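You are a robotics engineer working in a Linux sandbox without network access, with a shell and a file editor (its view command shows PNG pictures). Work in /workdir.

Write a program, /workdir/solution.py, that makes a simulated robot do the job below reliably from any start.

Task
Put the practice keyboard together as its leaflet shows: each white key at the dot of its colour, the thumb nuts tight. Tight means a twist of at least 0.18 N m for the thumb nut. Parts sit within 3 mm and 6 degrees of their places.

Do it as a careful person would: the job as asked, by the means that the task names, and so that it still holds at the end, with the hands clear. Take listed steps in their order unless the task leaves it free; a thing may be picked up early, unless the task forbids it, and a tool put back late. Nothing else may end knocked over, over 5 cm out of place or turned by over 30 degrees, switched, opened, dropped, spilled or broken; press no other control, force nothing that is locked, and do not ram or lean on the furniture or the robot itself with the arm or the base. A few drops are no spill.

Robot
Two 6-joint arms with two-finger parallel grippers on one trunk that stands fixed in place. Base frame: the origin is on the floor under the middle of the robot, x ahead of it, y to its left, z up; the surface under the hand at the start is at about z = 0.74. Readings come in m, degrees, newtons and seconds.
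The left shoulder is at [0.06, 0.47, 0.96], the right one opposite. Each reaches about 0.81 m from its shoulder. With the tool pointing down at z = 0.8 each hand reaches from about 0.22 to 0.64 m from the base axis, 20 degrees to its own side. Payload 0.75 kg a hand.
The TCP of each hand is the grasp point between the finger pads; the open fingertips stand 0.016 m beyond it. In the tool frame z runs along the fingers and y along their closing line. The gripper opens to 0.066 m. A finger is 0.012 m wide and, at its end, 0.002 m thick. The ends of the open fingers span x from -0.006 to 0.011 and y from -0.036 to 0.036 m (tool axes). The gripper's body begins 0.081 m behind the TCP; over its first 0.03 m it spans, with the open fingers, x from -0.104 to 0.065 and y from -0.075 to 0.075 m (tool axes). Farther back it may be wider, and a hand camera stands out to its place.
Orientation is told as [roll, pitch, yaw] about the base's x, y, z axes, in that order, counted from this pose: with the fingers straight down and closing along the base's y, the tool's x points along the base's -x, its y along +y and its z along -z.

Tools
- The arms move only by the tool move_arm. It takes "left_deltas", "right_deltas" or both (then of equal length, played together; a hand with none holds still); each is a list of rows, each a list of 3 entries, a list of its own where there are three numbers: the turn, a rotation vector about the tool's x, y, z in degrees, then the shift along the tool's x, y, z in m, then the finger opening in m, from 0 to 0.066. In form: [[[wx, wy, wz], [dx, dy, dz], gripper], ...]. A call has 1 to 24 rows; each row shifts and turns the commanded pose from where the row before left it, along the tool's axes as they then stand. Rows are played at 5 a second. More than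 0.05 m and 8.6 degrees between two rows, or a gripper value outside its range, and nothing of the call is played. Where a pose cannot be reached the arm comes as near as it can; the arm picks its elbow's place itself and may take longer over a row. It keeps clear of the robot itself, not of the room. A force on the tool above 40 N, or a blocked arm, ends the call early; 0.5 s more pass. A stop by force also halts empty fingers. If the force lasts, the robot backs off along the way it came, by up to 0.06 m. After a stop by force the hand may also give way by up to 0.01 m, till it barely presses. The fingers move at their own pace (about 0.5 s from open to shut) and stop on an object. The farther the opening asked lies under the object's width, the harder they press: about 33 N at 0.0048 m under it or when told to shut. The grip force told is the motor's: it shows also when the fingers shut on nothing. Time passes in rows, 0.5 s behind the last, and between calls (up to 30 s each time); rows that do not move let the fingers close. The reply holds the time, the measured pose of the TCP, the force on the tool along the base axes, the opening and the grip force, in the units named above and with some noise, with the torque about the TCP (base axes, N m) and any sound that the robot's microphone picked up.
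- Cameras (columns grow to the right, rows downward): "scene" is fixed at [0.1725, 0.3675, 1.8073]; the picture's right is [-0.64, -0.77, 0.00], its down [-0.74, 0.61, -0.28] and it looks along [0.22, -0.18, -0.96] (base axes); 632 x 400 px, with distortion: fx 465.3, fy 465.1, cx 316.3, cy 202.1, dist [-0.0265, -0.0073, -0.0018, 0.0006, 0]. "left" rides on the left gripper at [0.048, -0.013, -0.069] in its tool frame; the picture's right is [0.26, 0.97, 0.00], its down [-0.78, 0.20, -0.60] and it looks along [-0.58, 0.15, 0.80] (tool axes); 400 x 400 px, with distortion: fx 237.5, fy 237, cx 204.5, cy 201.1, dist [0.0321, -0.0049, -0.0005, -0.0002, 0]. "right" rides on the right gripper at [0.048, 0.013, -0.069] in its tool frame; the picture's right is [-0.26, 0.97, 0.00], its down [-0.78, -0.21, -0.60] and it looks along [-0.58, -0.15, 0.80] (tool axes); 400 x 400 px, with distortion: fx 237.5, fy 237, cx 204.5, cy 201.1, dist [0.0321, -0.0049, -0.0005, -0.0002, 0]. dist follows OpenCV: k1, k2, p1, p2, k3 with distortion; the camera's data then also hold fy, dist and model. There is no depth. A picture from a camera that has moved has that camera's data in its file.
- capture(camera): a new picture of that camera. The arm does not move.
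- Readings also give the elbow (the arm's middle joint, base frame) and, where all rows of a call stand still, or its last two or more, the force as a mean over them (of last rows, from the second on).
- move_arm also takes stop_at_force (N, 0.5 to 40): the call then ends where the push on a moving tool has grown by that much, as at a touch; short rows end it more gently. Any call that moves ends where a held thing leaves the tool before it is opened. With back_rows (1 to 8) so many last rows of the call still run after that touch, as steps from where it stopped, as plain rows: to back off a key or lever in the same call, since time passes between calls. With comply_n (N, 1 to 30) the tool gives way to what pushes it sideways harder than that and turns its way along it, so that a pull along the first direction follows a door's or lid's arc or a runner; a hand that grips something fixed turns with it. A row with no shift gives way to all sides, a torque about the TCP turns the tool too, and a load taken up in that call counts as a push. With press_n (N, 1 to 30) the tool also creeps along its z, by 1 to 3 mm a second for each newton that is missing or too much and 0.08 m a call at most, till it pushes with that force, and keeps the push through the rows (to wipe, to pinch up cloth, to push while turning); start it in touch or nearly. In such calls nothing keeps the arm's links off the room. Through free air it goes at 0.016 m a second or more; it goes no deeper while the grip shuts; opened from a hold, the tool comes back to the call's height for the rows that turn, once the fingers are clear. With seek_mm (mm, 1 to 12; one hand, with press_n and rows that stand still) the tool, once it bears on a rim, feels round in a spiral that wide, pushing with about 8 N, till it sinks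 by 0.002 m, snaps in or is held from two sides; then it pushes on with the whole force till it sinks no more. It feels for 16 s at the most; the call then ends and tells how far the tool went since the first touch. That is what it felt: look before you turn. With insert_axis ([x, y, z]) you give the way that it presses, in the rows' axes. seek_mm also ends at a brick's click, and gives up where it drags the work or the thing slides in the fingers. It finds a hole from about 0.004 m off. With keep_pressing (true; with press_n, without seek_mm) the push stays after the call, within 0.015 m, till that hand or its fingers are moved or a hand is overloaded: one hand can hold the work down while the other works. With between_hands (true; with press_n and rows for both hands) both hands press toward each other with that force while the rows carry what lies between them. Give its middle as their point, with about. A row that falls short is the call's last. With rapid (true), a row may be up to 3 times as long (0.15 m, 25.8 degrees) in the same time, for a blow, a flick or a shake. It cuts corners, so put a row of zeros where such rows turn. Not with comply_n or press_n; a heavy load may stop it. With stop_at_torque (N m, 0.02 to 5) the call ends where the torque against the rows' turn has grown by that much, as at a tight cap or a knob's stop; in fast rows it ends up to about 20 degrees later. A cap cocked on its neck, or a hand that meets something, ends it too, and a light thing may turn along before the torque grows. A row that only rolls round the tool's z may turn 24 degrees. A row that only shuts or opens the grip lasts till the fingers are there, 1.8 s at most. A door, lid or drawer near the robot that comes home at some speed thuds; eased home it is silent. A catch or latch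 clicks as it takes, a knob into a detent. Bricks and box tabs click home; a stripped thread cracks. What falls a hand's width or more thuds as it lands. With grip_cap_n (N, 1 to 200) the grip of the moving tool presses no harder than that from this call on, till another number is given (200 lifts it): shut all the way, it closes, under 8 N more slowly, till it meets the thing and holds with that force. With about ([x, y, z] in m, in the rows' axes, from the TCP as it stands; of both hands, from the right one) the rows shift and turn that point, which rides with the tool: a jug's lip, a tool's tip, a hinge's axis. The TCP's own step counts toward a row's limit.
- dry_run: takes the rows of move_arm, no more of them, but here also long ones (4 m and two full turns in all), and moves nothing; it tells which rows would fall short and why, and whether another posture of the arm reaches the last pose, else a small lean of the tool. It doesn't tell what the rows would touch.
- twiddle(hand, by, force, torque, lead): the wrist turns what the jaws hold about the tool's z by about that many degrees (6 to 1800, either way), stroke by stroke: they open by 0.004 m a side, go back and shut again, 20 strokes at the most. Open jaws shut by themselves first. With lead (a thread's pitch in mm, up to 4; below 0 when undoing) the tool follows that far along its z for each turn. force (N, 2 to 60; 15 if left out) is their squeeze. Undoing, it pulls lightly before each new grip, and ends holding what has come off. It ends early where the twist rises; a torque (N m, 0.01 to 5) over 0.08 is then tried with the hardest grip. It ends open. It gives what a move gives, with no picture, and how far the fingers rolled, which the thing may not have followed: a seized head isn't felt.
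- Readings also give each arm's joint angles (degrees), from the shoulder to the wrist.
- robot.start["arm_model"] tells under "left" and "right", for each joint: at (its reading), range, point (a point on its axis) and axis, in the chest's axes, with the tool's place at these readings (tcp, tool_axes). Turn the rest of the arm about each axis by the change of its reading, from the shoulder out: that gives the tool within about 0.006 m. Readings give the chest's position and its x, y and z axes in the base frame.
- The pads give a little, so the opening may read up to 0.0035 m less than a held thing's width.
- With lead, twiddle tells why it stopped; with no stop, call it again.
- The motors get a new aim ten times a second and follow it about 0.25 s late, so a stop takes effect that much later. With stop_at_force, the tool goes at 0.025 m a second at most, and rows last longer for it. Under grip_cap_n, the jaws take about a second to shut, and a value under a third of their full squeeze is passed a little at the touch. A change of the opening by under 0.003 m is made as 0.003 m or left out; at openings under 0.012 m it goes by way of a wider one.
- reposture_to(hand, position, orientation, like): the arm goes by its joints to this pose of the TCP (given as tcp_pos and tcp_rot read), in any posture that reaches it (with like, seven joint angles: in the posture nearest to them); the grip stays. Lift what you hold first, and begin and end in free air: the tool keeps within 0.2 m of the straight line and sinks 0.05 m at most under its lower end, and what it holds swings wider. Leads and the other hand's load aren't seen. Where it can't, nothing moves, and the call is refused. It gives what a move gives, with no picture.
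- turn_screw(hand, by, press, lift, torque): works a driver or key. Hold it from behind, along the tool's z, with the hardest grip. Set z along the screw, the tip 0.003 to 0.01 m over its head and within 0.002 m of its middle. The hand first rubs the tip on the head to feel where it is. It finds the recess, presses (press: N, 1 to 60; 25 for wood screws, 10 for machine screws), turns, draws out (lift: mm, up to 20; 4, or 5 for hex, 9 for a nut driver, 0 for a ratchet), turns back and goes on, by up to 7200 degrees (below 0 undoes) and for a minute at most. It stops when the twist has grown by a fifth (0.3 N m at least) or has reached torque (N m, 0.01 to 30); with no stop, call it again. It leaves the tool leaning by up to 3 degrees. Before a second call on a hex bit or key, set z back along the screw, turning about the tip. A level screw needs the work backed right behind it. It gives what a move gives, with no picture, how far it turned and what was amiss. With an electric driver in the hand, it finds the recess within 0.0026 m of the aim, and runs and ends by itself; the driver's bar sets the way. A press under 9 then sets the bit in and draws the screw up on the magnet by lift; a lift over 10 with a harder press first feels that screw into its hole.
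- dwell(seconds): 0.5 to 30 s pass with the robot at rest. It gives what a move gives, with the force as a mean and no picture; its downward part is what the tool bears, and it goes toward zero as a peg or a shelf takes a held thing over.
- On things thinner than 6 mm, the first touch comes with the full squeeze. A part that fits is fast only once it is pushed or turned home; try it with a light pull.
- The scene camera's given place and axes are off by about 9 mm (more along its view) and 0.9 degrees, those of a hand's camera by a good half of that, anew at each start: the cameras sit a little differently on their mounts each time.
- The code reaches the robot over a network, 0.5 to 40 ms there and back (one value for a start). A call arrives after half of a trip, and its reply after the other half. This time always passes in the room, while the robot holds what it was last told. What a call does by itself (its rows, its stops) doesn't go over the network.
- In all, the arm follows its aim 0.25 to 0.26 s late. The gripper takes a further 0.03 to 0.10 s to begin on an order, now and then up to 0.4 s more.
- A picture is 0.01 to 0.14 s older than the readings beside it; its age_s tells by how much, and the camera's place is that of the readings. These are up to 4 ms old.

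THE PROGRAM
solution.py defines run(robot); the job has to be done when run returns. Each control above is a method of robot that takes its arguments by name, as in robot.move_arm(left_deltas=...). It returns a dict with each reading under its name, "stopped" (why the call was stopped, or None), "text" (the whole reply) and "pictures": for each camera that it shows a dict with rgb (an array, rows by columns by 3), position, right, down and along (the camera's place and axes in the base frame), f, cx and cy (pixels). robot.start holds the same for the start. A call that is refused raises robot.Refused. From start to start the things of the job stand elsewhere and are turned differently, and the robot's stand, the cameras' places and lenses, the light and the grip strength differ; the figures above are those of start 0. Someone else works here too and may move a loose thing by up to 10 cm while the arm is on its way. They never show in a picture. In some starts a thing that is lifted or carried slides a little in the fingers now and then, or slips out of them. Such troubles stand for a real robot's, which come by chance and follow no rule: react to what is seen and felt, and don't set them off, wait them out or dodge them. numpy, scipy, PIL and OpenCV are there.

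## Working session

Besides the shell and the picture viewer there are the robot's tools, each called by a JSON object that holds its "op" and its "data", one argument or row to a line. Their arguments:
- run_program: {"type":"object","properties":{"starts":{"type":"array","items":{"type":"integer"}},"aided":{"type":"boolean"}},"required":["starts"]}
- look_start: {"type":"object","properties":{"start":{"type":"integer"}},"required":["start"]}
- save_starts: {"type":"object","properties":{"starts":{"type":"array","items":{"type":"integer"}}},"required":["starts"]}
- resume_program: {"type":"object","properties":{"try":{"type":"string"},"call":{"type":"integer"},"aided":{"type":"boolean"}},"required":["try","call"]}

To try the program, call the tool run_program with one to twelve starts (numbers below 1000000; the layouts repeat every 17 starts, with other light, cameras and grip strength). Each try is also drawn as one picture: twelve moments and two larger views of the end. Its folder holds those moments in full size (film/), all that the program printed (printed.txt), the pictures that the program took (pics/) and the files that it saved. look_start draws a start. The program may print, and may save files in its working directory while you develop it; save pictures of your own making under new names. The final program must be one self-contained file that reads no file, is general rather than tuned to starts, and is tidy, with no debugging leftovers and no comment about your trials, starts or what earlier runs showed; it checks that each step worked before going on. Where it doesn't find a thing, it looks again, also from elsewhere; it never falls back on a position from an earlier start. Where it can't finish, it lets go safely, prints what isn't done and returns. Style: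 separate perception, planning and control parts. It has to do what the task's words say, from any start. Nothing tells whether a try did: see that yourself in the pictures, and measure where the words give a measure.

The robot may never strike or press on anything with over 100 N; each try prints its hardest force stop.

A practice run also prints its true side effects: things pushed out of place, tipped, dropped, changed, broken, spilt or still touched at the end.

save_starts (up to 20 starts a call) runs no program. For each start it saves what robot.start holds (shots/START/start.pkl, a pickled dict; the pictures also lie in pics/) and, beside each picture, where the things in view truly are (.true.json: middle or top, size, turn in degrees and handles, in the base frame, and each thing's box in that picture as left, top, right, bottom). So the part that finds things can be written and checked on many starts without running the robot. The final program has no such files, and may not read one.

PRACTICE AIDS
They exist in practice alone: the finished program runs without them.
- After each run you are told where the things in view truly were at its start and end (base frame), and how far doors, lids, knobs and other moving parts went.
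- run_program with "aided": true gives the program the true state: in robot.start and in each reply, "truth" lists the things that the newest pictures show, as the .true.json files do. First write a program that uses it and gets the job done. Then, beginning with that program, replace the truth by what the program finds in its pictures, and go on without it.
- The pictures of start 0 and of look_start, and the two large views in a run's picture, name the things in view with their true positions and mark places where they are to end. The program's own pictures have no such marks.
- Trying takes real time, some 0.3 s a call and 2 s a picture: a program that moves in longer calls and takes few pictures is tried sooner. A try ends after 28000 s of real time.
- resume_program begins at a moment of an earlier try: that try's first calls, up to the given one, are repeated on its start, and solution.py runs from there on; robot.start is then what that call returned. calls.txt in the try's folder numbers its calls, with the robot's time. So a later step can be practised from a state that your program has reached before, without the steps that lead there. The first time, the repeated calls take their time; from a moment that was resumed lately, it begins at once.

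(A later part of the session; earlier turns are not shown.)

{"op": "run_program", "data": {
  "starts": [744,745,746,747,748,749,750,751,752,753,754,755],
  "aided": false
}}

```text
start 744: the program ran to its end; ended at 1984 s after 1006 calls; force stops 0; side effects: none; picture: runs/049_start744/film.png
truly, at the start (base frame, m): key bed middle [0.486, 0.07, 0.791], turned -89.0 degrees; do key middle [0.49, 0.397, 0.758], turned -89.0 degrees; re key middle [0.492, 0.268, 0.758], turned -89.0 degrees; mi key middle [0.488, 0.483, 0.758], turned -89.0 degrees; fa key middle [0.493, 0.225, 0.758], turned -89.0 degrees; sol key middle [0.49, 0.354, 0.758], turned -89.0 degrees; la key middle [0.489, 0.44, 0.758], turned -89.0 degrees; si key middle [0.491, 0.311, 0.758], turned -89.0 degrees; sharp key middle [0.512, -0.081, 0.763], turned -89.0 degrees; sharp key middle [0.517, -0.109, 0.763], turned 91.0 degrees; sharp key middle [0.513, -0.159, 0.763], turned -89.0 degrees; sharp key middle [0.514, -0.198, 0.763], turned -89.0 degrees; sharp key middle [0.515, -0.237, 0.763], turned -89.0 degrees; cheek block middle [0.503, -0.286, 0.767], turned -89.0 degrees; cheek block middle [0.504, -0.339, 0.767], turned -89.0 degrees; key stop rail middle [0.28, 0.332, 0.757], turned 107.0 degrees
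truly, at the end (base frame, m): key bed middle [0.485, 0.07, 0.791], turned -88.0 degrees; do key middle [0.493, 0.14, 0.785], turned -88.0 degrees; re key middle [0.493, 0.117, 0.785], turned -88.0 degrees; mi key middle [0.495, 0.094, 0.785], turned -88.0 degrees; fa key middle [0.495, 0.07, 0.785], turned -88.0 degrees; sol key middle [0.497, 0.047, 0.785], turned -88.0 degrees; la key middle [0.497, 0.023, 0.785], turned -88.0 degrees; si key middle [0.498, 0.0, 0.785], turned -88.0 degrees; sharp key middle [0.519, 0.062, 0.79], turned -89.0 degrees; sharp key middle [0.519, 0.036, 0.79], turned -88.0 degrees; sharp key middle [0.517, 0.132, 0.79], turned -88.0 degrees; sharp key middle [0.518, 0.104, 0.79], turned -88.0 degrees; sharp key middle [0.52, 0.009, 0.79], turned -88.0 degrees; cheek block middle [0.492, 0.168, 0.784], turned -88.0 degrees; cheek block middle [0.498, -0.028, 0.784], turned -88.0 degrees; key stop rail middle [0.535, 0.071, 0.81], turned -88.0 degrees
Hitch: the do has slipped.
Hitch: the sharp is not where it was.
A nut holds against 0.32 N m, and is seen 1.0 mm from its place.
A nut holds against 0.38 N m, and is seen 1.1 mm from its place.
The keyboard is put together, and both nuts are tight.

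start 745: the program ran to its end; ended at 1997 s after 1008 calls; force stops 0; side effects: none; picture: runs/049_start745/film.png
truly, at the start (base frame, m): key bed middle [0.49, 0.012, 0.791], turned -88.0 degrees; do key middle [0.489, 0.339, 0.758], turned -88.0 degrees; re key middle [0.493, 0.21, 0.758], turned -88.0 degrees; mi key middle [0.486, 0.425, 0.758], turned -88.0 degrees; fa key middle [0.495, 0.167, 0.758], turned -88.0 degrees; sol key middle [0.49, 0.296, 0.758], turned -88.0 degrees; la key middle [0.487, 0.382, 0.758], turned -88.0 degrees; si key middle [0.492, 0.253, 0.758], turned -88.0 degrees; sharp key middle [0.518, -0.139, 0.763], turned -88.0 degrees; sharp key middle [0.52, -0.178, 0.763], turned -88.0 degrees; sharp key middle [0.471, -0.215, 0.763], turned -88.0 degrees; sharp key middle [0.522, -0.256, 0.763], turned -88.0 degrees; sharp key middle [0.524, -0.295, 0.763], turned -88.0 degrees; cheek block middle [0.512, -0.344, 0.767], turned -88.0 degrees; cheek block middle [0.514, -0.397, 0.767], turned -88.0 degrees; key stop rail middle [0.292, 0.326, 0.757], turned 72.0 degrees
truly, at the end (base frame, m): key bed middle [0.493, 0.012, 0.791], turned -87.0 degrees; do key middle [0.5, 0.082, 0.785], turned -87.0 degrees; re key middle [0.501, 0.059, 0.785], turned -87.0 degrees; mi key middle [0.502, 0.036, 0.785], turned -87.0 degrees; fa key middle [0.503, 0.012, 0.785], turned -87.0 degrees; sol key middle [0.504, -0.011, 0.785], turned -87.0 degrees; la key middle [0.505, -0.034, 0.785], turned -88.0 degrees; si key middle [0.506, -0.058, 0.785], turned -88.0 degrees; sharp key middle [0.527, -0.022, 0.79], turned -87.0 degrees; sharp key middle [0.527, 0.005, 0.79], turned -88.0 degrees; sharp key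 middle [0.522, 0.074, 0.79], turned -87.0 degrees; sharp key middle [0.53, -0.049, 0.79], turned -87.0 degrees; sharp key middle [0.524, 0.046, 0.79], turned -87.0 degrees; cheek block middle [0.498, 0.11, 0.784], turned -87.0 degrees; cheek block middle [0.507, -0.086, 0.784], turned -87.0 degrees; key stop rail middle [0.543, 0.015, 0.81], turned 93.0 degrees
Hitch: the fa has slipped.
Hitch: the fa has slipped.
A nut holds against 0.47 N m, and is seen 1.0 mm from its place.
A nut holds against 0.44 N m, and is seen 1.3 mm from its place.
The keyboard is put together, and both nuts are tight.

start 746: the program ran to its end; ended at 1738 s after 918 calls; force stops 0; side effects: none; picture: runs/049_start746/film.png
truly, at the start (base frame, m): key bed middle [0.483, 0.158, 0.791], turned -90.0 degrees; do key middle [0.491, 0.485, 0.758], turned -90.0 degrees; re key middle [0.492, 0.356, 0.758], turned -90.0 degrees; mi key middle [0.491, 0.571, 0.758], turned -90.0 degrees; fa key middle [0.492, 0.313, 0.758], turned -90.0 degrees; sol key middle [0.492, 0.442, 0.758], turned -90.0 degrees; la key middle [0.491, 0.528, 0.758], turned -90.0 degrees; si key middle [0.492, 0.399, 0.758], turned -90.0 degrees; sharp key middle [0.507, 0.006, 0.763], turned -90.0 degrees; sharp key middle [0.507, -0.033, 0.763], turned -90.0 degrees; sharp key middle [0.507, -0.072, 0.763], turned -90.0 degrees; sharp key middle [0.508, -0.111, 0.763], turned -90.0 degrees; sharp key middle [0.508, -0.15, 0.763], turned -90.0 degrees; cheek block middle [0.495, -0.198, 0.767], turned -90.0 degrees; cheek block middle [0.497, -0.264, 0.767], turned -79.0 degrees; key stop rail middle [0.317, 0.534, 0.757], turned 101.0 degrees
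truly, at the end (base frame, m): key bed middle [0.487, 0.158, 0.791], turned -90.0 degrees; do key middle [0.497, 0.229, 0.785], turned -89.0 degrees; re key middle [0.496, 0.205, 0.785], turned -90.0 degrees; mi key middle [0.497, 0.182, 0.785], turned -90.0 degrees; fa key middle [0.496, 0.159, 0.785], turned -90.0 degrees; sol key middle [0.496, 0.135, 0.785], turned -90.0 degrees; la key middle [0.496, 0.111, 0.785], turned -90.0 degrees; si key middle [0.496, 0.088, 0.785], turned -90.0 degrees; sharp key middle [0.519, 0.219, 0.79], turned -90.0 degrees; sharp key middle [0.52, 0.191, 0.79], turned -90.0 degrees; sharp key middle [0.519, 0.097, 0.79], turned -90.0 degrees; sharp key middle [0.519, 0.123, 0.79], turned -90.0 degrees; sharp key middle [0.52, 0.15, 0.79], turned -90.0 degrees; cheek block middle [0.497, 0.255, 0.784], turned -90.0 degrees; cheek block middle [0.496, 0.061, 0.784], turned -90.0 degrees; key stop rail middle [0.537, 0.158, 0.81], turned -90.0 degrees
A nut holds against 0.33 N m, and is seen 0.1 mm from its place.
A nut holds against 0.28 N m, and is seen 1.5 mm from its place.
The keyboard is put together, and both nuts are tight.

start 747: the program ran to its end; ended at 1681 s after 915 calls; force stops 0; side effects: none; picture: runs/049_start747/film.png
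truly, at the start (base frame, m): key bed middle [0.452, 0.005, 0.791], turned -91.0 degrees; do key middle [0.467, 0.332, 0.758], turned -91.0 degrees; re key middle [0.465, 0.203, 0.758], turned -91.0 degrees; mi key middle [0.468, 0.418, 0.758], turned -91.0 degrees; fa key middle [0.464, 0.16, 0.758], turned -91.0 degrees; sol key middle [0.466, 0.289, 0.758], turned -91.0 degrees; la key middle [0.467, 0.375, 0.758], turned -91.0 degrees; si key middle [0.465, 0.246, 0.758], turned -91.0 degrees; sharp key middle [0.499, -0.148, 0.763], turned -90.0 degrees; sharp key middle [0.472, -0.186, 0.763], turned -91.0 degrees; sharp key middle [0.471, -0.225, 0.763], turned -91.0 degrees; sharp key middle [0.47, -0.264, 0.763], turned -91.0 degrees; sharp key middle [0.47, -0.303, 0.763], turned -91.0 degrees; cheek block middle [0.456, -0.351, 0.767], turned -91.0 degrees; cheek block middle [0.455, -0.404, 0.767], turned -91.0 degrees; key stop rail middle [0.305, 0.338, 0.757], turned 100.0 degrees
truly, at the end (base frame, m): key bed middle [0.447, 0.002, 0.791], turned -92.0 degrees; do key middle [0.46, 0.072, 0.785], turned -92.0 degrees; re key middle [0.458, 0.048, 0.785], turned -92.0 degrees; mi key middle [0.458, 0.025, 0.785], turned -92.0 degrees; fa key middle [0.457, 0.001, 0.785], turned -92.0 degrees; sol key middle [0.457, -0.022, 0.785], turned -92.0 degrees; la key middle [0.456, -0.045, 0.785], turned -92.0 degrees; si key middle [0.454, -0.069, 0.785], turned -92.0 degrees; sharp key middle [0.477, -0.061, 0.79], turned -92.0 degrees; sharp key middle [0.479, -0.034, 0.79], turned -93.0 degrees; sharp key middle [0.483, 0.062, 0.79], turned -92.0 degrees; sharp key middle [0.48, -0.007, 0.79], turned -92.0 degrees; sharp key middle [0.481, 0.034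, 0.79], turned -93.0 degrees; cheek block middle [0.453, -0.096, 0.784], turned -92.0 degrees; cheek block middle [0.461, 0.099, 0.784], turned -93.0 degrees; key stop rail middle [0.497, 0.001, 0.81], turned 88.0 degrees
A nut holds against 0.41 N m, and is seen 0.6 mm from its place.
A nut holds against 0.36 N m, and is seen 1.9 mm from its place.
The keyboard is put together, and both nuts are tight.

start 748: the program ran to its end; ended at 1617 s after 885 calls; force stops 0; side effects: none; picture: runs/049_start748/film.png
truly, at the start (base frame, m): key bed middle [0.427, 0.189, 0.791], turned -90.0 degrees; do key middle [0.436, 0.516, 0.758], turned -90.0 degrees; re key middle [0.436, 0.387, 0.758], turned -90.0 degrees; mi key middle [0.435, 0.602, 0.758], turned -90.0 degrees; fa key middle [0.436, 0.344, 0.758], turned -90.0 degrees; sol key middle [0.436, 0.473, 0.758], turned -90.0 degrees; la key middle [0.436, 0.559, 0.758], turned -90.0 degrees; si key middle [0.436, 0.43, 0.758], turned -90.0 degrees; sharp key middle [0.451, 0.037, 0.763], turned -90.0 degrees; sharp key middle [0.451, -0.002, 0.763], turned -90.0 degrees; sharp key middle [0.451, -0.041, 0.763], turned -90.0 degrees; sharp key middle [0.522, -0.08, 0.763], turned -81.0 degrees; sharp key middle [0.451, -0.119, 0.763], turned -90.0 degrees; cheek block middle [0.438, -0.167, 0.767], turned -90.0 degrees; cheek block middle [0.317, -0.216, 0.767], turned -90.0 degrees; key stop rail middle [0.237, 0.36, 0.757], turned 86.0 degrees
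truly, at the end (base frame, m): key bed middle [0.43, 0.187, 0.791], turned -90.0 degrees; do key middle [0.441, 0.258, 0.785], turned -90.0 degrees; re key middle [0.44, 0.234, 0.785], turned -90.0 degrees; mi key middle [0.44, 0.211, 0.785], turned -90.0 degrees; fa key middle [0.44, 0.188, 0.785], turned -91.0 degrees; sol key middle [0.44, 0.164, 0.785], turned -90.0 degrees; la key middle [0.44, 0.141, 0.785], turned -90.0 degrees; si key middle [0.44, 0.117, 0.785], turned -90.0 degrees; sharp key middle [0.463, 0.248, 0.79], turned -90.0 degrees; sharp key middle [0.461, 0.22, 0.79], turned -90.0 degrees; sharp key middle [0.463, 0.179, 0.79], turned -90.0 degrees; sharp key middle [0.464, 0.125, 0.79], turned -90.0 degrees; sharp key middle [0.463, 0.152, 0.79], turned -90.0 degrees; cheek block middle [0.44, 0.09, 0.784], turned -90.0 degrees; cheek block middle [0.439, 0.285, 0.784], turned -90.0 degrees; key stop rail middle [0.479, 0.187, 0.81], turned 90.0 degrees
Hitch: the fingers did not close on the cheek.
A nut holds against 0.39 N m, and is seen 0.2 mm from its place.
A nut holds against 0.35 N m, and is seen 2.1 mm from its place.
The keyboard is put together, and both nuts are tight.

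start 749: the program ran to its end; ended at 1857 s after 705 calls; force stops 0; side effects: none; picture: runs/049_start749/film.png
truly, at the start (base frame, m): key bed middle [0.43, 0.1, 0.791], turned -90.0 degrees; do key middle [0.44, 0.427, 0.758], turned -90.0 degrees; re key middle [0.44, 0.298, 0.758], turned -90.0 degrees; mi key middle [0.481, 0.516, 0.758], turned 84.0 degrees; fa key middle [0.44, 0.255, 0.758], turned -90.0 degrees; sol key middle [0.44, 0.384, 0.758], turned -90.0 degrees; la key middle [0.44, 0.47, 0.758], turned -90.0 degrees; si key middle [0.44, 0.341, 0.758], turned -90.0 degrees; sharp key middle [0.515, -0.052, 0.763], turned -97.0 degrees; sharp key middle [0.453, -0.091, 0.763], turned -90.0 degrees; sharp key middle [0.489, -0.133, 0.763], turned 84.0 degrees; sharp key middle [0.453, -0.169, 0.763], turned -90.0 degrees; sharp key middle [0.453, -0.208, 0.763], turned -90.0 degrees; cheek block middle [0.44, -0.256, 0.767], turned -90.0 degrees; cheek block middle [0.311, -0.32, 0.767], turned -94.0 degrees; key stop rail middle [0.265, 0.239, 0.757], turned -94.0 degrees
truly, at the end (base frame, m): key bed middle [0.431, 0.101, 0.791], turned -90.0 degrees; do key middle [0.442, 0.171, 0.785], turned -90.0 degrees; re key middle [0.434, 0.136, 0.809], turned -81.0 degrees; mi key middle [0.441, 0.124, 0.785], turned -89.0 degrees; fa key middle [0.441, 0.101, 0.785], turned -90.0 degrees; sol key middle [0.441, 0.077, 0.785], turned -90.0 degrees; la key middle [0.44, 0.054, 0.785], turned -90.0 degrees; si key middle [0.441, 0.03, 0.785], turned -90.0 degrees; sharp key middle [0.465, 0.162, 0.79], turned -90.0 degrees; sharp key middle [0.453, -0.091, 0.763], turned -90.0 degrees; sharp key middle [0.489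, -0.133, 0.763], turned 84.0 degrees; sharp key middle [0.453, -0.169, 0.763], turned -90.0 degrees; sharp key middle [0.453, -0.208, 0.763], turned -90.0 degrees; cheek block middle [0.44, -0.256, 0.767], turned -90.0 degrees; cheek block middle [0.311, -0.32, 0.767], turned -94.0 degrees; key stop rail middle [0.265, 0.239, 0.757], turned -94.0 degrees
Hitch: the re has left its seat.
Hitch: no hand can get at the next part.
Hitch: no hand can get at the next part.
Hitch: the mi has left its seat.
Hitch: the re is not where it was.
Hitch: the re is not where it was.
Hitch: no hand can get at the next part.
Hitch: the fingers did not close on the re.
Not done: fit the re, fit the mi, fit the sharp, fit the sharp, fit the sharp, fit the sharp, fit the sharp, fit the cheek, fit the cheek, fit the rail, fit the nut, fit the nut.

start 750: the program ran to its end; ended at 2364 s after 1134 calls; force stops 0; side effects: none; picture: runs/049_start750/film.png
truly, at the start (base frame, m): key bed middle [0.531, 0.067, 0.791], turned -88.0 degrees; do key middle [0.53, 0.395, 0.758], turned -88.0 degrees; re key middle [0.535, 0.266, 0.758], turned -88.0 degrees; mi key middle [0.596, 0.495, 0.758], turned -99.0 degrees; fa key middle [0.536, 0.223, 0.758], turned -88.0 degrees; sol key middle [0.532, 0.352, 0.758], turned -88.0 degrees; la key middle [0.529, 0.438, 0.758], turned -88.0 degrees; si key middle [0.533, 0.309, 0.758], turned -88.0 degrees; sharp key middle [0.599, -0.085, 0.763], turned 93.0 degrees; sharp key middle [0.56, -0.123, 0.763], turned -88.0 degrees; sharp key middle [0.562, -0.162, 0.763], turned -88.0 degrees; sharp key middle [0.553, -0.192, 0.763], turned 95.0 degrees; sharp key middle [0.564, -0.24, 0.763], turned -88.0 degrees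; cheek block middle [0.553, -0.288, 0.767], turned -88.0 degrees; cheek block middle [0.555, -0.341, 0.767], turned -88.0 degrees; key stop rail middle [0.32, 0.289, 0.757], turned -84.0 degrees
truly, at the end (base frame, m): key bed middle [0.533, 0.067, 0.791], turned -87.0 degrees; do key middle [0.539, 0.138, 0.785], turned -88.0 degrees; re key middle [0.541, 0.114, 0.785], turned -87.0 degrees; mi key middle [0.541, 0.091, 0.785], turned -87.0 degrees; fa key middle [0.544, 0.067, 0.785], turned -87.0 degrees; sol key middle [0.545, 0.044, 0.785], turned -87.0 degrees; la key middle [0.546, 0.02, 0.785], turned -87.0 degrees; si key middle [0.546, -0.003, 0.785], turned -87.0 degrees; sharp key middle [0.57, 0.006, 0.79], turned -87.0 degrees; sharp key middle [0.567, 0.033, 0.79], turned -87.0 degrees; sharp key middle [0.566, 0.06, 0.79], turned -87.0 degrees; sharp key middle [0.562, 0.13, 0.79], turned -87.0 degrees; sharp key middle [0.566, 0.101, 0.79], turned -87.0 degrees; cheek block middle [0.547, -0.031, 0.784], turned -87.0 degrees; cheek block middle [0.539, 0.164, 0.784], turned -87.0 degrees; key stop rail middle [0.584, 0.069, 0.81], turned -87.0 degrees
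Hitch: the do is not where it was.
A nut holds against 0.41 N m, and is seen 0.7 mm from its place.
A nut holds against 0.34 N m, and is seen 2.1 mm from its place.
The keyboard is put together, and both nuts are tight.

start 751: the program ran to its end; ended at 2004 s after 1055 calls; force stops 0; side effects: none; picture: runs/049_start751/film.png
truly, at the start (base frame, m): key bed middle [0.448, -0.048, 0.791], turned -92.0 degrees; do key middle [0.468, 0.279, 0.758], turned -92.0 degrees; re key middle [0.464, 0.15, 0.758], turned -92.0 degrees; mi key middle [0.47, 0.365, 0.758], turned -92.0 degrees; fa key middle [0.463, 0.107, 0.758], turned -92.0 degrees; sol key middle [0.466, 0.236, 0.758], turned -92.0 degrees; la key middle [0.446, 0.327, 0.758], turned -90.0 degrees; si key middle [0.465, 0.193, 0.758], turned -92.0 degrees; sharp key middle [0.467, -0.2, 0.763], turned -92.0 degrees; sharp key middle [0.466, -0.239, 0.763], turned -92.0 degrees; sharp key middle [0.465, -0.278, 0.763], turned -92.0 degrees; sharp key middle [0.463, -0.317, 0.763], turned -92.0 degrees; sharp key middle [0.462, -0.356, 0.763], turned -92.0 degrees; cheek block middle [0.421, -0.407, 0.767], turned 90.0 degrees; cheek block middle [0.446, -0.457, 0.767], turned -92.0 degrees; key stop rail middle [0.245, 0.185, 0.757], turned -97.0 degrees
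truly, at the end (base frame, m): key bed middle [0.447, -0.047, 0.791], turned -91.0 degrees; do key middle [0.458, 0.023, 0.785], turned -91.0 degrees; re key middle [0.457, 0.0, 0.785], turned -91.0 degrees; mi key middle [0.458, -0.024, 0.785], turned -91.0 degrees; fa key middle [0.456, -0.048, 0.785], turned -91.0 degrees; sol key middle [0.457, -0.071, 0.785], turned -92.0 degrees; la key middle [0.456, -0.094, 0.785], turned -91.0 degrees; si key middle [0.456, -0.118, 0.785], turned -91.0 degrees; sharp key middle [0.479, -0.083, 0.79], turned -91.0 degrees; sharp key middle [0.481, -0.056, 0.79], turned -92.0 degrees; sharp key middle [0.482, -0.015, 0.79], turned -92.0 degrees; sharp key middle [0.481, 0.013, 0.79], turned -92.0 degrees; sharp key middle [0.479, -0.11, 0.79], turned -91.0 degrees; cheek block middle [0.459, 0.05, 0.784], turned -91.0 degrees; cheek block middle [0.455, -0.146, 0.784], turned -91.0 degrees; key stop rail middle [0.497, -0.048, 0.81], turned -91.0 degrees
Hitch: the re is not where it was.
Hitch: the re has left its seat.
Hitch: the re is not where it was.
A nut holds against 0.39 N m, and is seen 1.1 mm from its place.
A nut holds against 0.30 N m, and is seen 0.9 mm from its place.
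The keyboard is put together, and both nuts are tight.

start 752: the program ran to its end; ended at 1661 s after 928 calls; force stops 0; side effects: none; picture: runs/049_start752/film.png
truly, at the start (base frame, m): key bed middle [0.443, -0.01, 0.791], turned -92.0 degrees; do key middle [0.463, 0.317, 0.758], turned -92.0 degrees; re key middle [0.459, 0.188, 0.758], turned -92.0 degrees; mi key middle [0.465, 0.403, 0.758], turned -92.0 degrees; fa key middle [0.458, 0.145, 0.758], turned -92.0 degrees; sol key middle [0.461, 0.274, 0.758], turned -92.0 degrees; la key middle [0.464, 0.36, 0.758], turned -92.0 degrees; si key middle [0.46, 0.231, 0.758], turned -92.0 degrees; sharp key middle [0.462, -0.163, 0.763], turned -92.0 degrees; sharp key middle [0.461, -0.202, 0.763], turned -92.0 degrees; sharp key middle [0.46, -0.241, 0.763], turned -92.0 degrees; sharp key middle [0.496, -0.275, 0.763], turned -87.0 degrees; sharp key middle [0.458, -0.318, 0.763], turned -92.0 degrees; cheek block middle [0.443, -0.366, 0.767], turned -92.0 degrees; cheek block middle [0.442, -0.419, 0.767], turned -92.0 degrees; key stop rail middle [0.224, -0.014, 0.756], turned 96.0 degrees
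truly, at the end (base frame, m): key bed middle [0.441, -0.01, 0.791], turned -92.0 degrees; do key middle [0.453, 0.06, 0.785], turned -92.0 degrees; re key middle [0.453, 0.036, 0.785], turned -91.0 degrees; mi key middle [0.451, 0.013, 0.785], turned -91.0 degrees; fa key middle [0.451, -0.01, 0.785], turned -92.0 degrees; sol key middle [0.45, -0.034, 0.785], turned -92.0 degrees; la key middle [0.45, -0.057, 0.785], turned -92.0 degrees; si key middle [0.449, -0.081, 0.785], turned -92.0 degrees; sharp key middle [0.473, -0.046, 0.79], turned -92.0 degrees; sharp key middle [0.473, -0.02, 0.79], turned -92.0 degrees; sharp key middle [0.476, 0.05, 0.79], turned -92.0 degrees; sharp key middle [0.473, -0.073, 0.79], turned -91.0 degrees; sharp key middle [0.474, 0.022, 0.79], turned -91.0 degrees; cheek block middle [0.448, -0.108, 0.784], turned -92.0 degrees; cheek block middle [0.455, 0.088, 0.784], turned -92.0 degrees; key stop rail middle [0.491, -0.012, 0.81], turned 88.0 degrees
A nut holds against 0.30 N m, and is seen 0.4 mm from its place.
A nut holds against 0.36 N m, and is seen 0.8 mm from its place.
The keyboard is put together, and both nuts are tight.

start 753: the program ran to its end; ended at 1693 s after 887 calls; force stops 0; side effects: none; picture: runs/049_start753/film.png
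truly, at the start (base frame, m): key bed middle [0.43, 0.1, 0.791], turned -90.0 degrees; do key middle [0.44, 0.427, 0.758], turned -90.0 degrees; re key middle [0.44, 0.298, 0.758], turned -90.0 degrees; mi key middle [0.44, 0.513, 0.758], turned -90.0 degrees; fa key middle [0.44, 0.255, 0.758], turned -90.0 degrees; sol key middle [0.44, 0.384, 0.758], turned -90.0 degrees; la key middle [0.44, 0.47, 0.758], turned -90.0 degrees; si key middle [0.44, 0.341, 0.758], turned -90.0 degrees; sharp key middle [0.453, -0.052, 0.763], turned -90.0 degrees; sharp key middle [0.453, -0.091, 0.763], turned -90.0 degrees; sharp key middle [0.453, -0.13, 0.763], turned -90.0 degrees; sharp key middle [0.453, -0.169, 0.763], turned -90.0 degrees; sharp key middle [0.453, -0.208, 0.763], turned -90.0 degrees; cheek block middle [0.265, -0.279, 0.767], turned 2.0 degrees; cheek block middle [0.44, -0.309, 0.767], turned -90.0 degrees; key stop rail middle [0.262, 0.352, 0.757], turned 93.0 degrees
truly, at the end (base frame, m): key bed middle [0.431, 0.095, 0.791], turned -90.0 degrees; do key middle [0.441, 0.165, 0.785], turned -90.0 degrees; re key middle [0.44, 0.142, 0.785], turned -90.0 degrees; mi key middle [0.44, 0.118, 0.785], turned -90.0 degrees; fa key middle [0.441, 0.095, 0.785], turned -90.0 degrees; sol key middle [0.441, 0.072, 0.785], turned -90.0 degrees; la key middle [0.441, 0.048, 0.785], turned -90.0 degrees; si key middle [0.44, 0.024, 0.785], turned -89.0 degrees; sharp key middle [0.464, 0.156, 0.79], turned -90.0 degrees; sharp key middle [0.464, 0.033, 0.79], turned -90.0 degrees; sharp key middle [0.465, 0.06, 0.79], turned -90.0 degrees; sharp key middle [0.463, 0.087, 0.79], turned -90.0 degrees; sharp key middle [0.463, 0.128, 0.79], turned -90.0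 degrees; cheek block middle [0.441, 0.192, 0.784], turned -90.0 degrees; cheek block middle [0.441, -0.003, 0.784], turned -90.0 degrees; key stop rail middle [0.481, 0.094, 0.81], turned 90.0 degrees
Hitch: the rail is not where it was.
A nut holds against 0.39 N m, and is seen 0.8 mm from its place.
A nut holds against 0.46 N m, and is seen 1.4 mm from its place.
The keyboard is put together, and both nuts are tight.

start 754: the program ran to its end; ended at 1874 s after 964 calls; force stops 0; side effects: none; picture: runs/049_start754/film.png
truly, at the start (base frame, m): key bed middle [0.449, 0.056, 0.791], turned -89.0 degrees; do key middle [0.455, 0.383, 0.758], turned -89.0 degrees; re key middle [0.457, 0.254, 0.758], turned -89.0 degrees; mi key middle [0.454, 0.469, 0.758], turned -89.0 degrees; fa key middle [0.457, 0.211, 0.758], turned -89.0 degrees; sol key middle [0.455, 0.34, 0.758], turned -89.0 degrees; la key middle [0.454, 0.426, 0.758], turned -89.0 degrees; si key middle [0.456, 0.297, 0.758], turned -89.0 degrees; sharp key middle [0.474, -0.096, 0.763], turned -89.0 degrees; sharp key middle [0.475, -0.135, 0.763], turned -89.0 degrees; sharp key middle [0.475, -0.174, 0.763], turned -89.0 degrees; sharp key middle [0.476, -0.213, 0.763], turned -89.0 degrees; sharp key middle [0.476, -0.252, 0.763], turned -89.0 degrees; cheek block middle [0.464, -0.3, 0.767], turned -89.0 degrees; cheek block middle [0.465, -0.353, 0.767], turned -89.0 degrees; key stop rail middle [0.288, 0.446, 0.757], turned 110.0 degrees
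truly, at the end (base frame, m): key bed middle [0.445, 0.056, 0.791], turned -90.0 degrees; do key middle [0.455, 0.127, 0.785], turned -90.0 degrees; re key middle [0.455, 0.103, 0.785], turned -90.0 degrees; mi key middle [0.455, 0.08, 0.785], turned -90.0 degrees; fa key middle [0.456, 0.056, 0.785], turned -90.0 degrees; sol key middle [0.456, 0.033, 0.785], turned -90.0 degrees; la key middle [0.456, 0.009, 0.785], turned -90.0 degrees; si key middle [0.456, -0.015, 0.785], turned -90.0 degrees; sharp key middle [0.479, -0.006, 0.79], turned -90.0 degrees; sharp key middle [0.478, 0.021, 0.79], turned -90.0 degrees; sharp key middle [0.479, 0.048, 0.79], turned -90.0 degrees; sharp key middle [0.477, 0.117, 0.79], turned -89.0 degrees; sharp key middle [0.478, 0.089, 0.79], turned -89.0 degrees; cheek block middle [0.455, -0.042, 0.784], turned -90.0 degrees; cheek block middle [0.454, 0.154, 0.784], turned -90.0 degrees; key stop rail middle [0.495, 0.056, 0.81], turned -90.0 degrees
Hitch: the sharp has left its seat.
Hitch: the rail has slipped.
A nut holds against 0.39 N m, and is seen 0.4 mm from its place.
A nut holds against 0.47 N m, and is seen 1.5 mm from its place.
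The keyboard is put together, and both nuts are tight.

start 755: the program ran to its end; ended at 1592 s after 880 calls; force stops 0; side effects: none; picture: runs/049_start755/film.png
truly, at the start (base frame, m): key bed middle [0.446, 0.018, 0.791], turned -99.0 degrees; do key middle [0.561, 0.348, 0.758], turned -92.0 degrees; re key middle [0.557, 0.219, 0.758], turned -92.0 degrees; mi key middle [0.563, 0.434, 0.758], turned -92.0 degrees; fa key middle [0.556, 0.176, 0.758], turned -92.0 degrees; sol key middle [0.56, 0.305, 0.758], turned -92.0 degrees; la key middle [0.562, 0.391, 0.758], turned -92.0 degrees; si key middle [0.559, 0.262, 0.758], turned -92.0 degrees; sharp key middle [0.56, -0.132, 0.763], turned -92.0 degrees; sharp key middle [0.559, -0.171, 0.763], turned -92.0 degrees; sharp key middle [0.558, -0.21, 0.763], turned -92.0 degrees; sharp key middle [0.557, -0.249, 0.763], turned -92.0 degrees; sharp key middle [0.556, -0.288, 0.763], turned -92.0 degrees; cheek block middle [0.541, -0.335, 0.767], turned -92.0 degrees; cheek block middle [0.54, -0.388, 0.767], turned -92.0 degrees; key stop rail middle [0.349, 0.361, 0.757], turned 82.0 degrees
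truly, at the end (base frame, m): key bed middle [0.446, 0.017, 0.791], turned -100.0 degrees; do key middle [0.468, 0.084, 0.785], turned -100.0 degrees; re key middle [0.464, 0.061, 0.785], turned -100.0 degrees; mi key middle [0.46, 0.039, 0.785], turned -100.0 degrees; fa key middle [0.455, 0.016, 0.785], turned -100.0 degrees; sol key middle [0.452, -0.007, 0.785], turned -100.0 degrees; la key middle [0.448, -0.031, 0.785], turned -100.0 degrees; si key middle [0.444, -0.054, 0.785], turned -100.0 degrees; sharp key middle [0.467, -0.05, 0.79], turned -100.0 degrees; sharp key middle [0.472, -0.023, 0.79], turned -100.0 degrees; sharp key middle [0.476, 0.003, 0.79], turned -100.0 degrees; sharp key middle [0.488, 0.072, 0.79], turned -100.0 degrees; sharp key middle [0.483, 0.044, 0.79], turned -99.0 degrees; cheek block middle [0.439, -0.081, 0.784], turned -100.0 degrees; cheek block middle [0.472, 0.111, 0.784], turned -99.0 degrees; key stop rail middle [0.495, 0.009, 0.81], turned 80.0 degrees
A nut holds against 0.36 N m, and is seen 0.5 mm from its place.
A nut holds against 0.37 N m, and is seen 1.1 mm from its place.
The keyboard is put together, and both nuts are tight.
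```

```bash
cd /workdir; ls runs/049_start749 runs/049_start749/pics | head -30; ls runs/049_start749/pics | wc -l; cat dev/pc.py; cat src/46_stray.py
```

```text
runs/049_start749:
calls.txt
film
film.png
pics
printed.txt
solution.py

runs/049_start749/pics:
000_left.json
000_left.png
000_right.json
000_right.png
000_scene.json
000_scene.png
004_left.json
004_left.png
006_left.json
006_left.png
008_left.json
008_left.png
011_left.json
011_left.png
013_left.json
013_left.png
015_left.json
015_left.png
018_left.json
018_left.png
020_left.json
590
"""pc.py RUN cols zoom first_call last_call [step]: sheet of a run's pictures by CALL number -> pics/p.png"""
import cv2,sys,glob,re,numpy as np
run,cols,z,a,b=sys.argv[1],int(sys.argv[2]),float(sys.argv[3]),int(sys.argv[4]),int(sys.argv[5]);st=int(sys.argv[6]) if len(sys.argv)>6 else 1
caps=[(int(l.split()[0]),float(l.split()[1])) for l in open('/workdir/runs/%s/calls.txt'%run) if 'capture' in l]
fs=sorted((f for f in glob.glob('/workdir/runs/%s/pics/*.png'%run) if not f.split('/')[-1].startswith('000')),key=lambda f:int(f.split('/')[-1].split('_')[0]))
print(len(caps),len(fs));ims=[]
for (c,t),f in [(x,f) for x,f in zip(caps,fs) if a<=x[0]<=b][::st]:
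    im=cv2.resize(cv2.imread(f),None,fx=z,fy=z,interpolation=cv2.INTER_AREA if z<1 else cv2.INTER_CUBIC)
    cv2.putText(im,'%d %s %ds'%(c,f.split('_')[-1][0],t),(4,16),0,.5,(0,255,255),2);ims.append(im)
ims+=[ims[0]*0]*(-len(ims)%cols)
cv2.imwrite('/workdir/pics/p.png',np.vstack([np.hstack(ims[i:i+cols]) for i in range(0,len(ims),cols)]))

# ======================================================================
# Perception: parts that have fallen on or against other things
# ======================================================================

# The height of each kind of part's centre line, and the stretches (materials, span in x) that this line runs through.
SPINES = {"key": (9, [(("white",), (0, 44)), (("white", "maple"), (44, 105)), (("maple",), (105, 210))]),
          "sharp": (9, [(("black",), (0, 58)), (("maple",), (58, 164))]),
          "cheek": (18, [(("walnut",), (0, 210))]), "rail": (8, [(("red",), (0, 222))]),
          "nut": (8, [(("brass", "white"), (-12, 12))])}


def novelty(view, bench):
    """For every other pixel: how much better each of SURFACES explains it than what should be there, and its depth."""
    odds = surface_odds(view)[::2, ::2]
    size, odds = odds.shape[:2], odds.reshape(-1, len(SURFACES))
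    pixels = 2.0 * np.indices(size)[::-1].reshape(2, -1).T
    distance, _, body, *_, material = first_hits(view, bench.things, pixels)
    rays, eye = view.rays(pixels), view.pose[:3, 3]
    to_mat = (bench.level - eye[2]) / np.minimum(rays[:, 2], -1e-3)
    material[(body < 0) & (bench.inside_mat(eye + rays * to_mat[:, None]) > 4)] = MATERIAL["mat"]
    surface = np.array([SURFACES.index(name) if name in SURFACES else 0 for name in LOOKS])[material]
    dark = np.array([look[0] < 4.6 for look in LOOKS.values()])[material]
    in_shadow = 0.6 * dark * odds[:, SURFACES.index("black")]
    explained = np.where(surface, odds[np.arange(len(odds)), surface] + in_shadow, 0.7)
    gain = np.log((odds + 0.15) / (0.75 * explained[:, None] + 0.4)) * view.free[::2, ::2].reshape(-1, 1)
    return np.float32(np.c_[gain, np.minimum(distance, to_mat + 15)].reshape(*size, -1))


class Novelties:
    """The space over the mat in cells: for each of SURFACES, how much the views speak for a new thing of it there."""

    CELL, PACE = 4.0, 8.0

    def __init__(self, views, bench):
        self.corner = np.r_[bench.mat.min(0) - 60, bench.level - 4]
        counts = np.int32(np.r_[np.ptp(bench.mat, axis=0) + 120, 100] / self.CELL)
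        total, in_sight = np.zeros((*counts, len(SURFACES)), np.float32), np.zeros(counts, bool)
        floor = np.indices((*counts[:2], 1))[..., 0].transpose(1, 2, 0) * self.CELL + self.corner
        for view in views:
            gains = novelty(view, bench)
            for layer in range(counts[2]):
                points = floor + UP * layer * self.CELL
                seen = cv2.remap(gains, np.float32(view.project(points) / 2), None, cv2.INTER_NEAREST)
                in_front = np.linalg.norm(points - view.pose[:3, 3], axis=2) < seen[..., -1] + 3
                total[:, :, layer] += seen[..., :-1] * in_front[..., None]
                in_sight[:, :, layer] |= in_front
        total[~in_sight] = -1.5
        self.gains = {name: np.pad(total[1:-1, 1:-1, 1:-1, index], 1, constant_values=-2)
                      for index, name in enumerate(SURFACES)}

    @staticmethod
    def seeds(layer, size):
        """The cells round which a layer of gains is highest."""
        strength = ndimage.uniform_filter(layer, size)
        cells = np.argwhere((strength == ndimage.maximum_filter(strength, 3)) & (strength > 1 / size))
        return cells[np.argsort(-strength[tuple(cells.T)])[:50]] - 0.5

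    def match(self, kind, count):
        """The poses, but for their roll, at which the centre line of a kind of part explains most."""
        height, stretches = SPINES[kind]
        marks = np.arange(stretches[0][1][0] + self.PACE / 2, stretches[-1][1][1], self.PACE)
        along = np.arange(1 - len(marks), len(marks)) * self.PACE
        turns = np.array([turn_z(angle * DEG) @ turn_y(pitch * DEG)
                          for angle in range(0, 360, 4) for pitch in range(-32, 33, 4)])
        turns = np.eye(4)[None] if kind == "nut" else turns
        layers = [np.max([self.gains[name] for name in names], 0) for names, _ in stretches]
        windows = [np.float32((along[:, None] + marks > x[0]) & (along[:, None] + marks <= x[1])) for _, x in stretches]
        if kind == "nut":
            seeds = self.seeds(layers[0], 4)
        else:
            seeds = np.vstack([self.seeds(self.gains[name], 2) for name in {names[0] for names, _ in stretches}])
        found = []
        for seed in seeds:
            cells = np.rint(seed + turns[:, None, :3, 0] * along[:, None] / self.CELL).astype(int)
            cells = np.ravel_multi_index(tuple(cells.transpose(2, 0, 1)), layers[0].shape, mode="clip")
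            scores = sum(layer.ravel()[cells] @ window for layer, window in zip(layers, windows))
            turn, mark = np.unravel_index(scores.argmax(), scores.shape)
            frame = shift(*self.corner + seed * self.CELL) @ turns[turn] @ shift(-marks[mark], 0, -height)
            found.append((scores.max() / len(marks), frame))
        best = []
        for score, frame in sorted(found, key=lambda entry: -entry[0]):
            ends = [(marks[0], 0, height), (marks[-1], 0, height)]
            if score > 0.3 and all(np.abs(apply(frame, ends) - apply(other, ends)).max() > 14 for other in best):
                best.append(frame)
        return best[:count]


def rolled(part, rolls):
    """Copies of a part, rolled about its centre line by so many degrees; a nut is rolled every way."""
    line = shift(z=SPINES[part.kind][0])
    return [Part(part.name, part.pose @ line @ turn_z(bearing * DEG) @ turn_x(roll * DEG) @ inverse(line))
            for roll in rolls for bearing in (range(0, 180, 30) if part.kind == "nut" and roll % 180 else [0])]


def buried(part, others):
    """The share of a part's outline that lies deep inside other things or the table."""
    points = apply(part.pose, (part.shape.edge_point[::9] - (0, 0, 9)) * (1, 0.5, 0.5) + (0, 0, 9))
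    inside = [other.shape.gaps(apply(inverse(other.pose), points)) < 0 for other in others]
    return np.any(inside + [points[:, 2] < TABLE - 4], 0).mean()


def identify_stray(views, name, frames, others):
    """How a part lies whose centre line is about as in one of these frames. (rating, part)"""
    all_round = (0, 30, -30, 60, -60, 90, -90, 135, -135, 180)
    stages = [((0, 90, -90, 180), (14, 8, 4)), (all_round, (8, 5, 3)), ((0, 12, -12), (5, 3))]
    rated, best = [], [Part(name, frame) for frame in frames]
    for rolls, reaches in stages[name == "nut":]:
        for part in [copy for part in best for copy in rolled(part, rolls)]:
            clear = clearest_views(views, part, 3)
            freedom = resting([part], 6, 4, lift=6, tilt=4)
            rating = rate(clear, part, others, reaches, freedom) if len(clear) > 1 else 0.0
            rated.append((rating * (1 - buried(part, others)) ** 3, part))
        rated.sort(key=lambda entry: -entry[0])
        best = [part for _, part in rated[:2]]
    return rated[0] if rated else (0.0, None)


def find_strays(views, bench):
    """Adds to the bench those of its missing parts that the views show anywhere over the mat.

    Returns the places at which there seems to be one, but not surely.
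    """
    space, hints = None, []
    for name in bench.missing():
        space, kind = space or Novelties(views, bench), Part(name).kind
        frames = space.match(kind, 3 if kind == "nut" else 6)
        rating, part = identify_stray(views, name, frames, bench.things)
        trace("stray", round(rating, 2), name, part and brief(part.pose @ shift(*part.shape.middle)))
        if rating > LIKELY_ASTRAY[kind]:
            bench.admit(part)
            space = None
        if frames and rating < SURE:
            hints.append((part if rating > 0.3 else Part(name, frames[0])).middle)
    return hints


def review(views, bench):
    """Checks the loose parts that the views should show, and looks for those that are gone. Returns places of doubt."""
    doubtful = []
    for part in list(bench.loose):
        clear = clearest_views(views, part, 2, least=0.4)
        rating = rate_along(clear, part, bench.apart_from(part)) if clear else 1.0
        if rating < SURE:
            trace("review", part.name, round(rating, 2))
            bench.loose.remove(part)
            doubtful += [part] * int(rating > (LIKELY_ASTRAY if bench.perched(part) else LIKELY)[part.kind])
    find_parts(views, bench)
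    for part in doubtful:
        if not bench.perched(part):
            bench.admit(part)
    hints = find_strays(views, bench)
    for part in doubtful:
        bench.admit(part)
    for part in bench.named("cheek"):
        turned_round(clearest_views(views, part, 3, least=0.4), part, bench.apart_from(part))
    return hints
```

View /workdir/runs/049_start749/film.png

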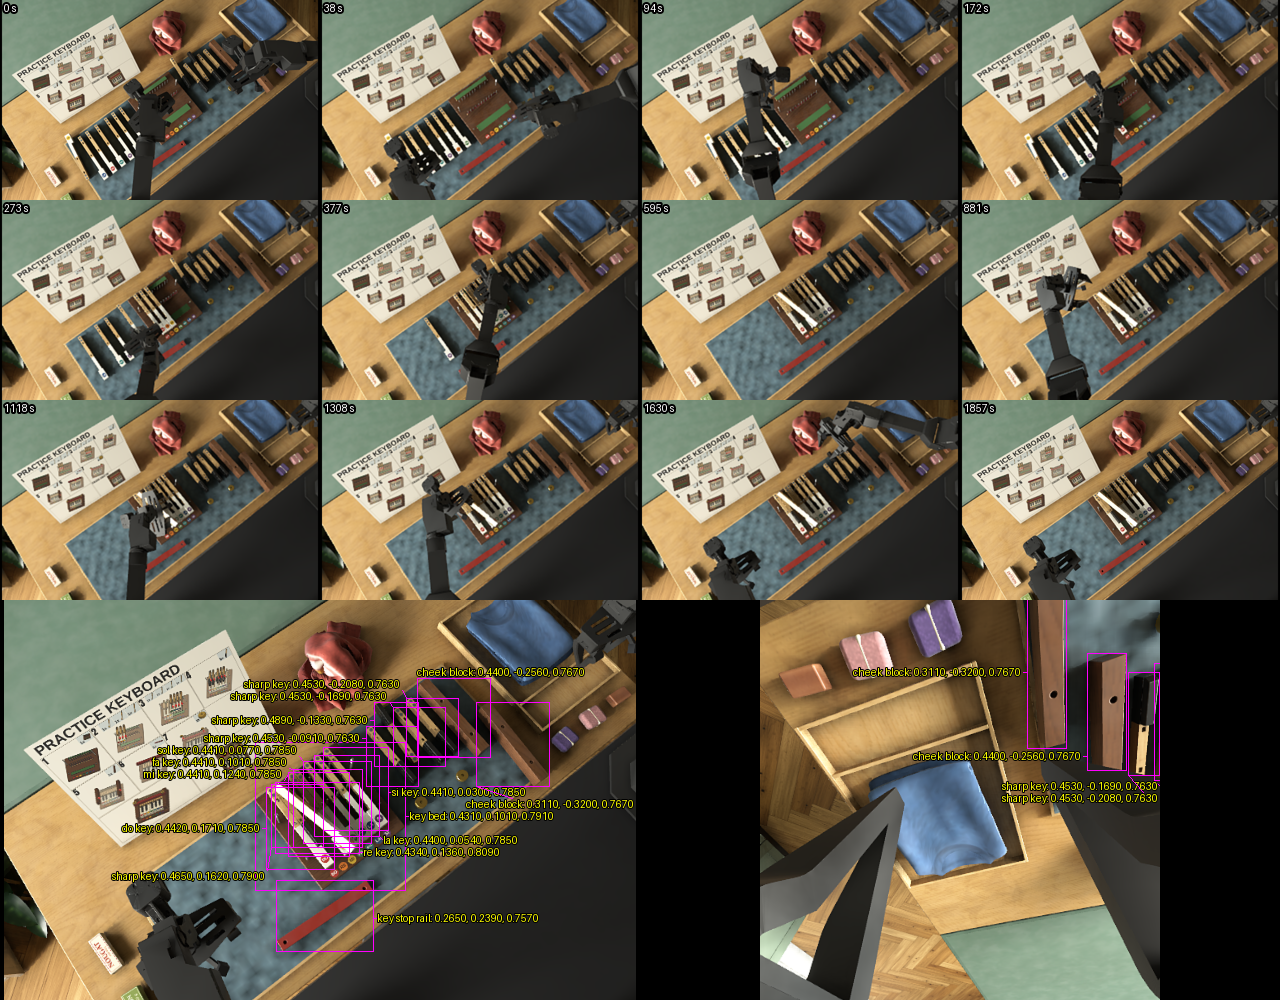

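```bash
cd /workdir; awk '$2>440 && $2<600' runs/049_start749/calls.txt | awk '{printf "%s:%s:%s ", $1,$2,substr($4,1,1)}'; echo; python3 dev/pc.py 049_start749 4 1 262 300
```

```text
252:441.6:m 253:443.0:m 254:443.9:m 255:443.9:c 256:446.3:m 257:446.4:c 258:450.6:m 259:450.6:c 260:451.6:m 261:452.9:m 262:454.9:m 263:455.8:m 264:456.8:m 265:457.7:m 266:457.7:c 267:459.7:m 268:459.8:c 269:462.7:m 270:462.8:c 271:467.4:m 272:467.4:c 273:470.7:m 274:473.6:m 275:476.6:m 276:476.6:c 277:477.7:m 278:477.8:c 279:481.0:m 280:484.0:m 281:486.9:m 282:487.0:c 283:488.1:m 284:488.1:c 285:491.4:m 286:494.3:m 287:497.2:m 288:497.3:c 289:498.4:m 290:498.4:c 291:501.7:m 292:504.6:m 293:507.6:m 294:507.6:c 295:508.7:m 296:508.7:c 297:512.0:m 298:512.0:c 299:517.3:m 300:517.4:c 301:518.9:m 302:519.9:m 303:521.8:m 304:523.1:m 305:524.1:m 306:524.1:c 307:527.3:m 308:527.4:c 309:530.5:m 310:530.5:c 311:532.7:m 312:532.7:c 313:534.9:m 314:534.9:c 315:546.0:m 316:546.0:c 317:548.2:m 318:548.2:c 319:550.8:m 320:550.9:c 321:564.6:m 322:570.0:m 323:572.3:m 324:573.6:m 325:575.0:m 326:576.3:m 327:577.7:m 328:579.4:m 329:581.0:m 330:582.5:m 331:584.3:m 332:585.8:m 333:587.8:m 334:591.8:m 335:591.9:c 336:595.5:m 337:595.5:c 338:598.5:m 339:598.5:c 
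292 292
```

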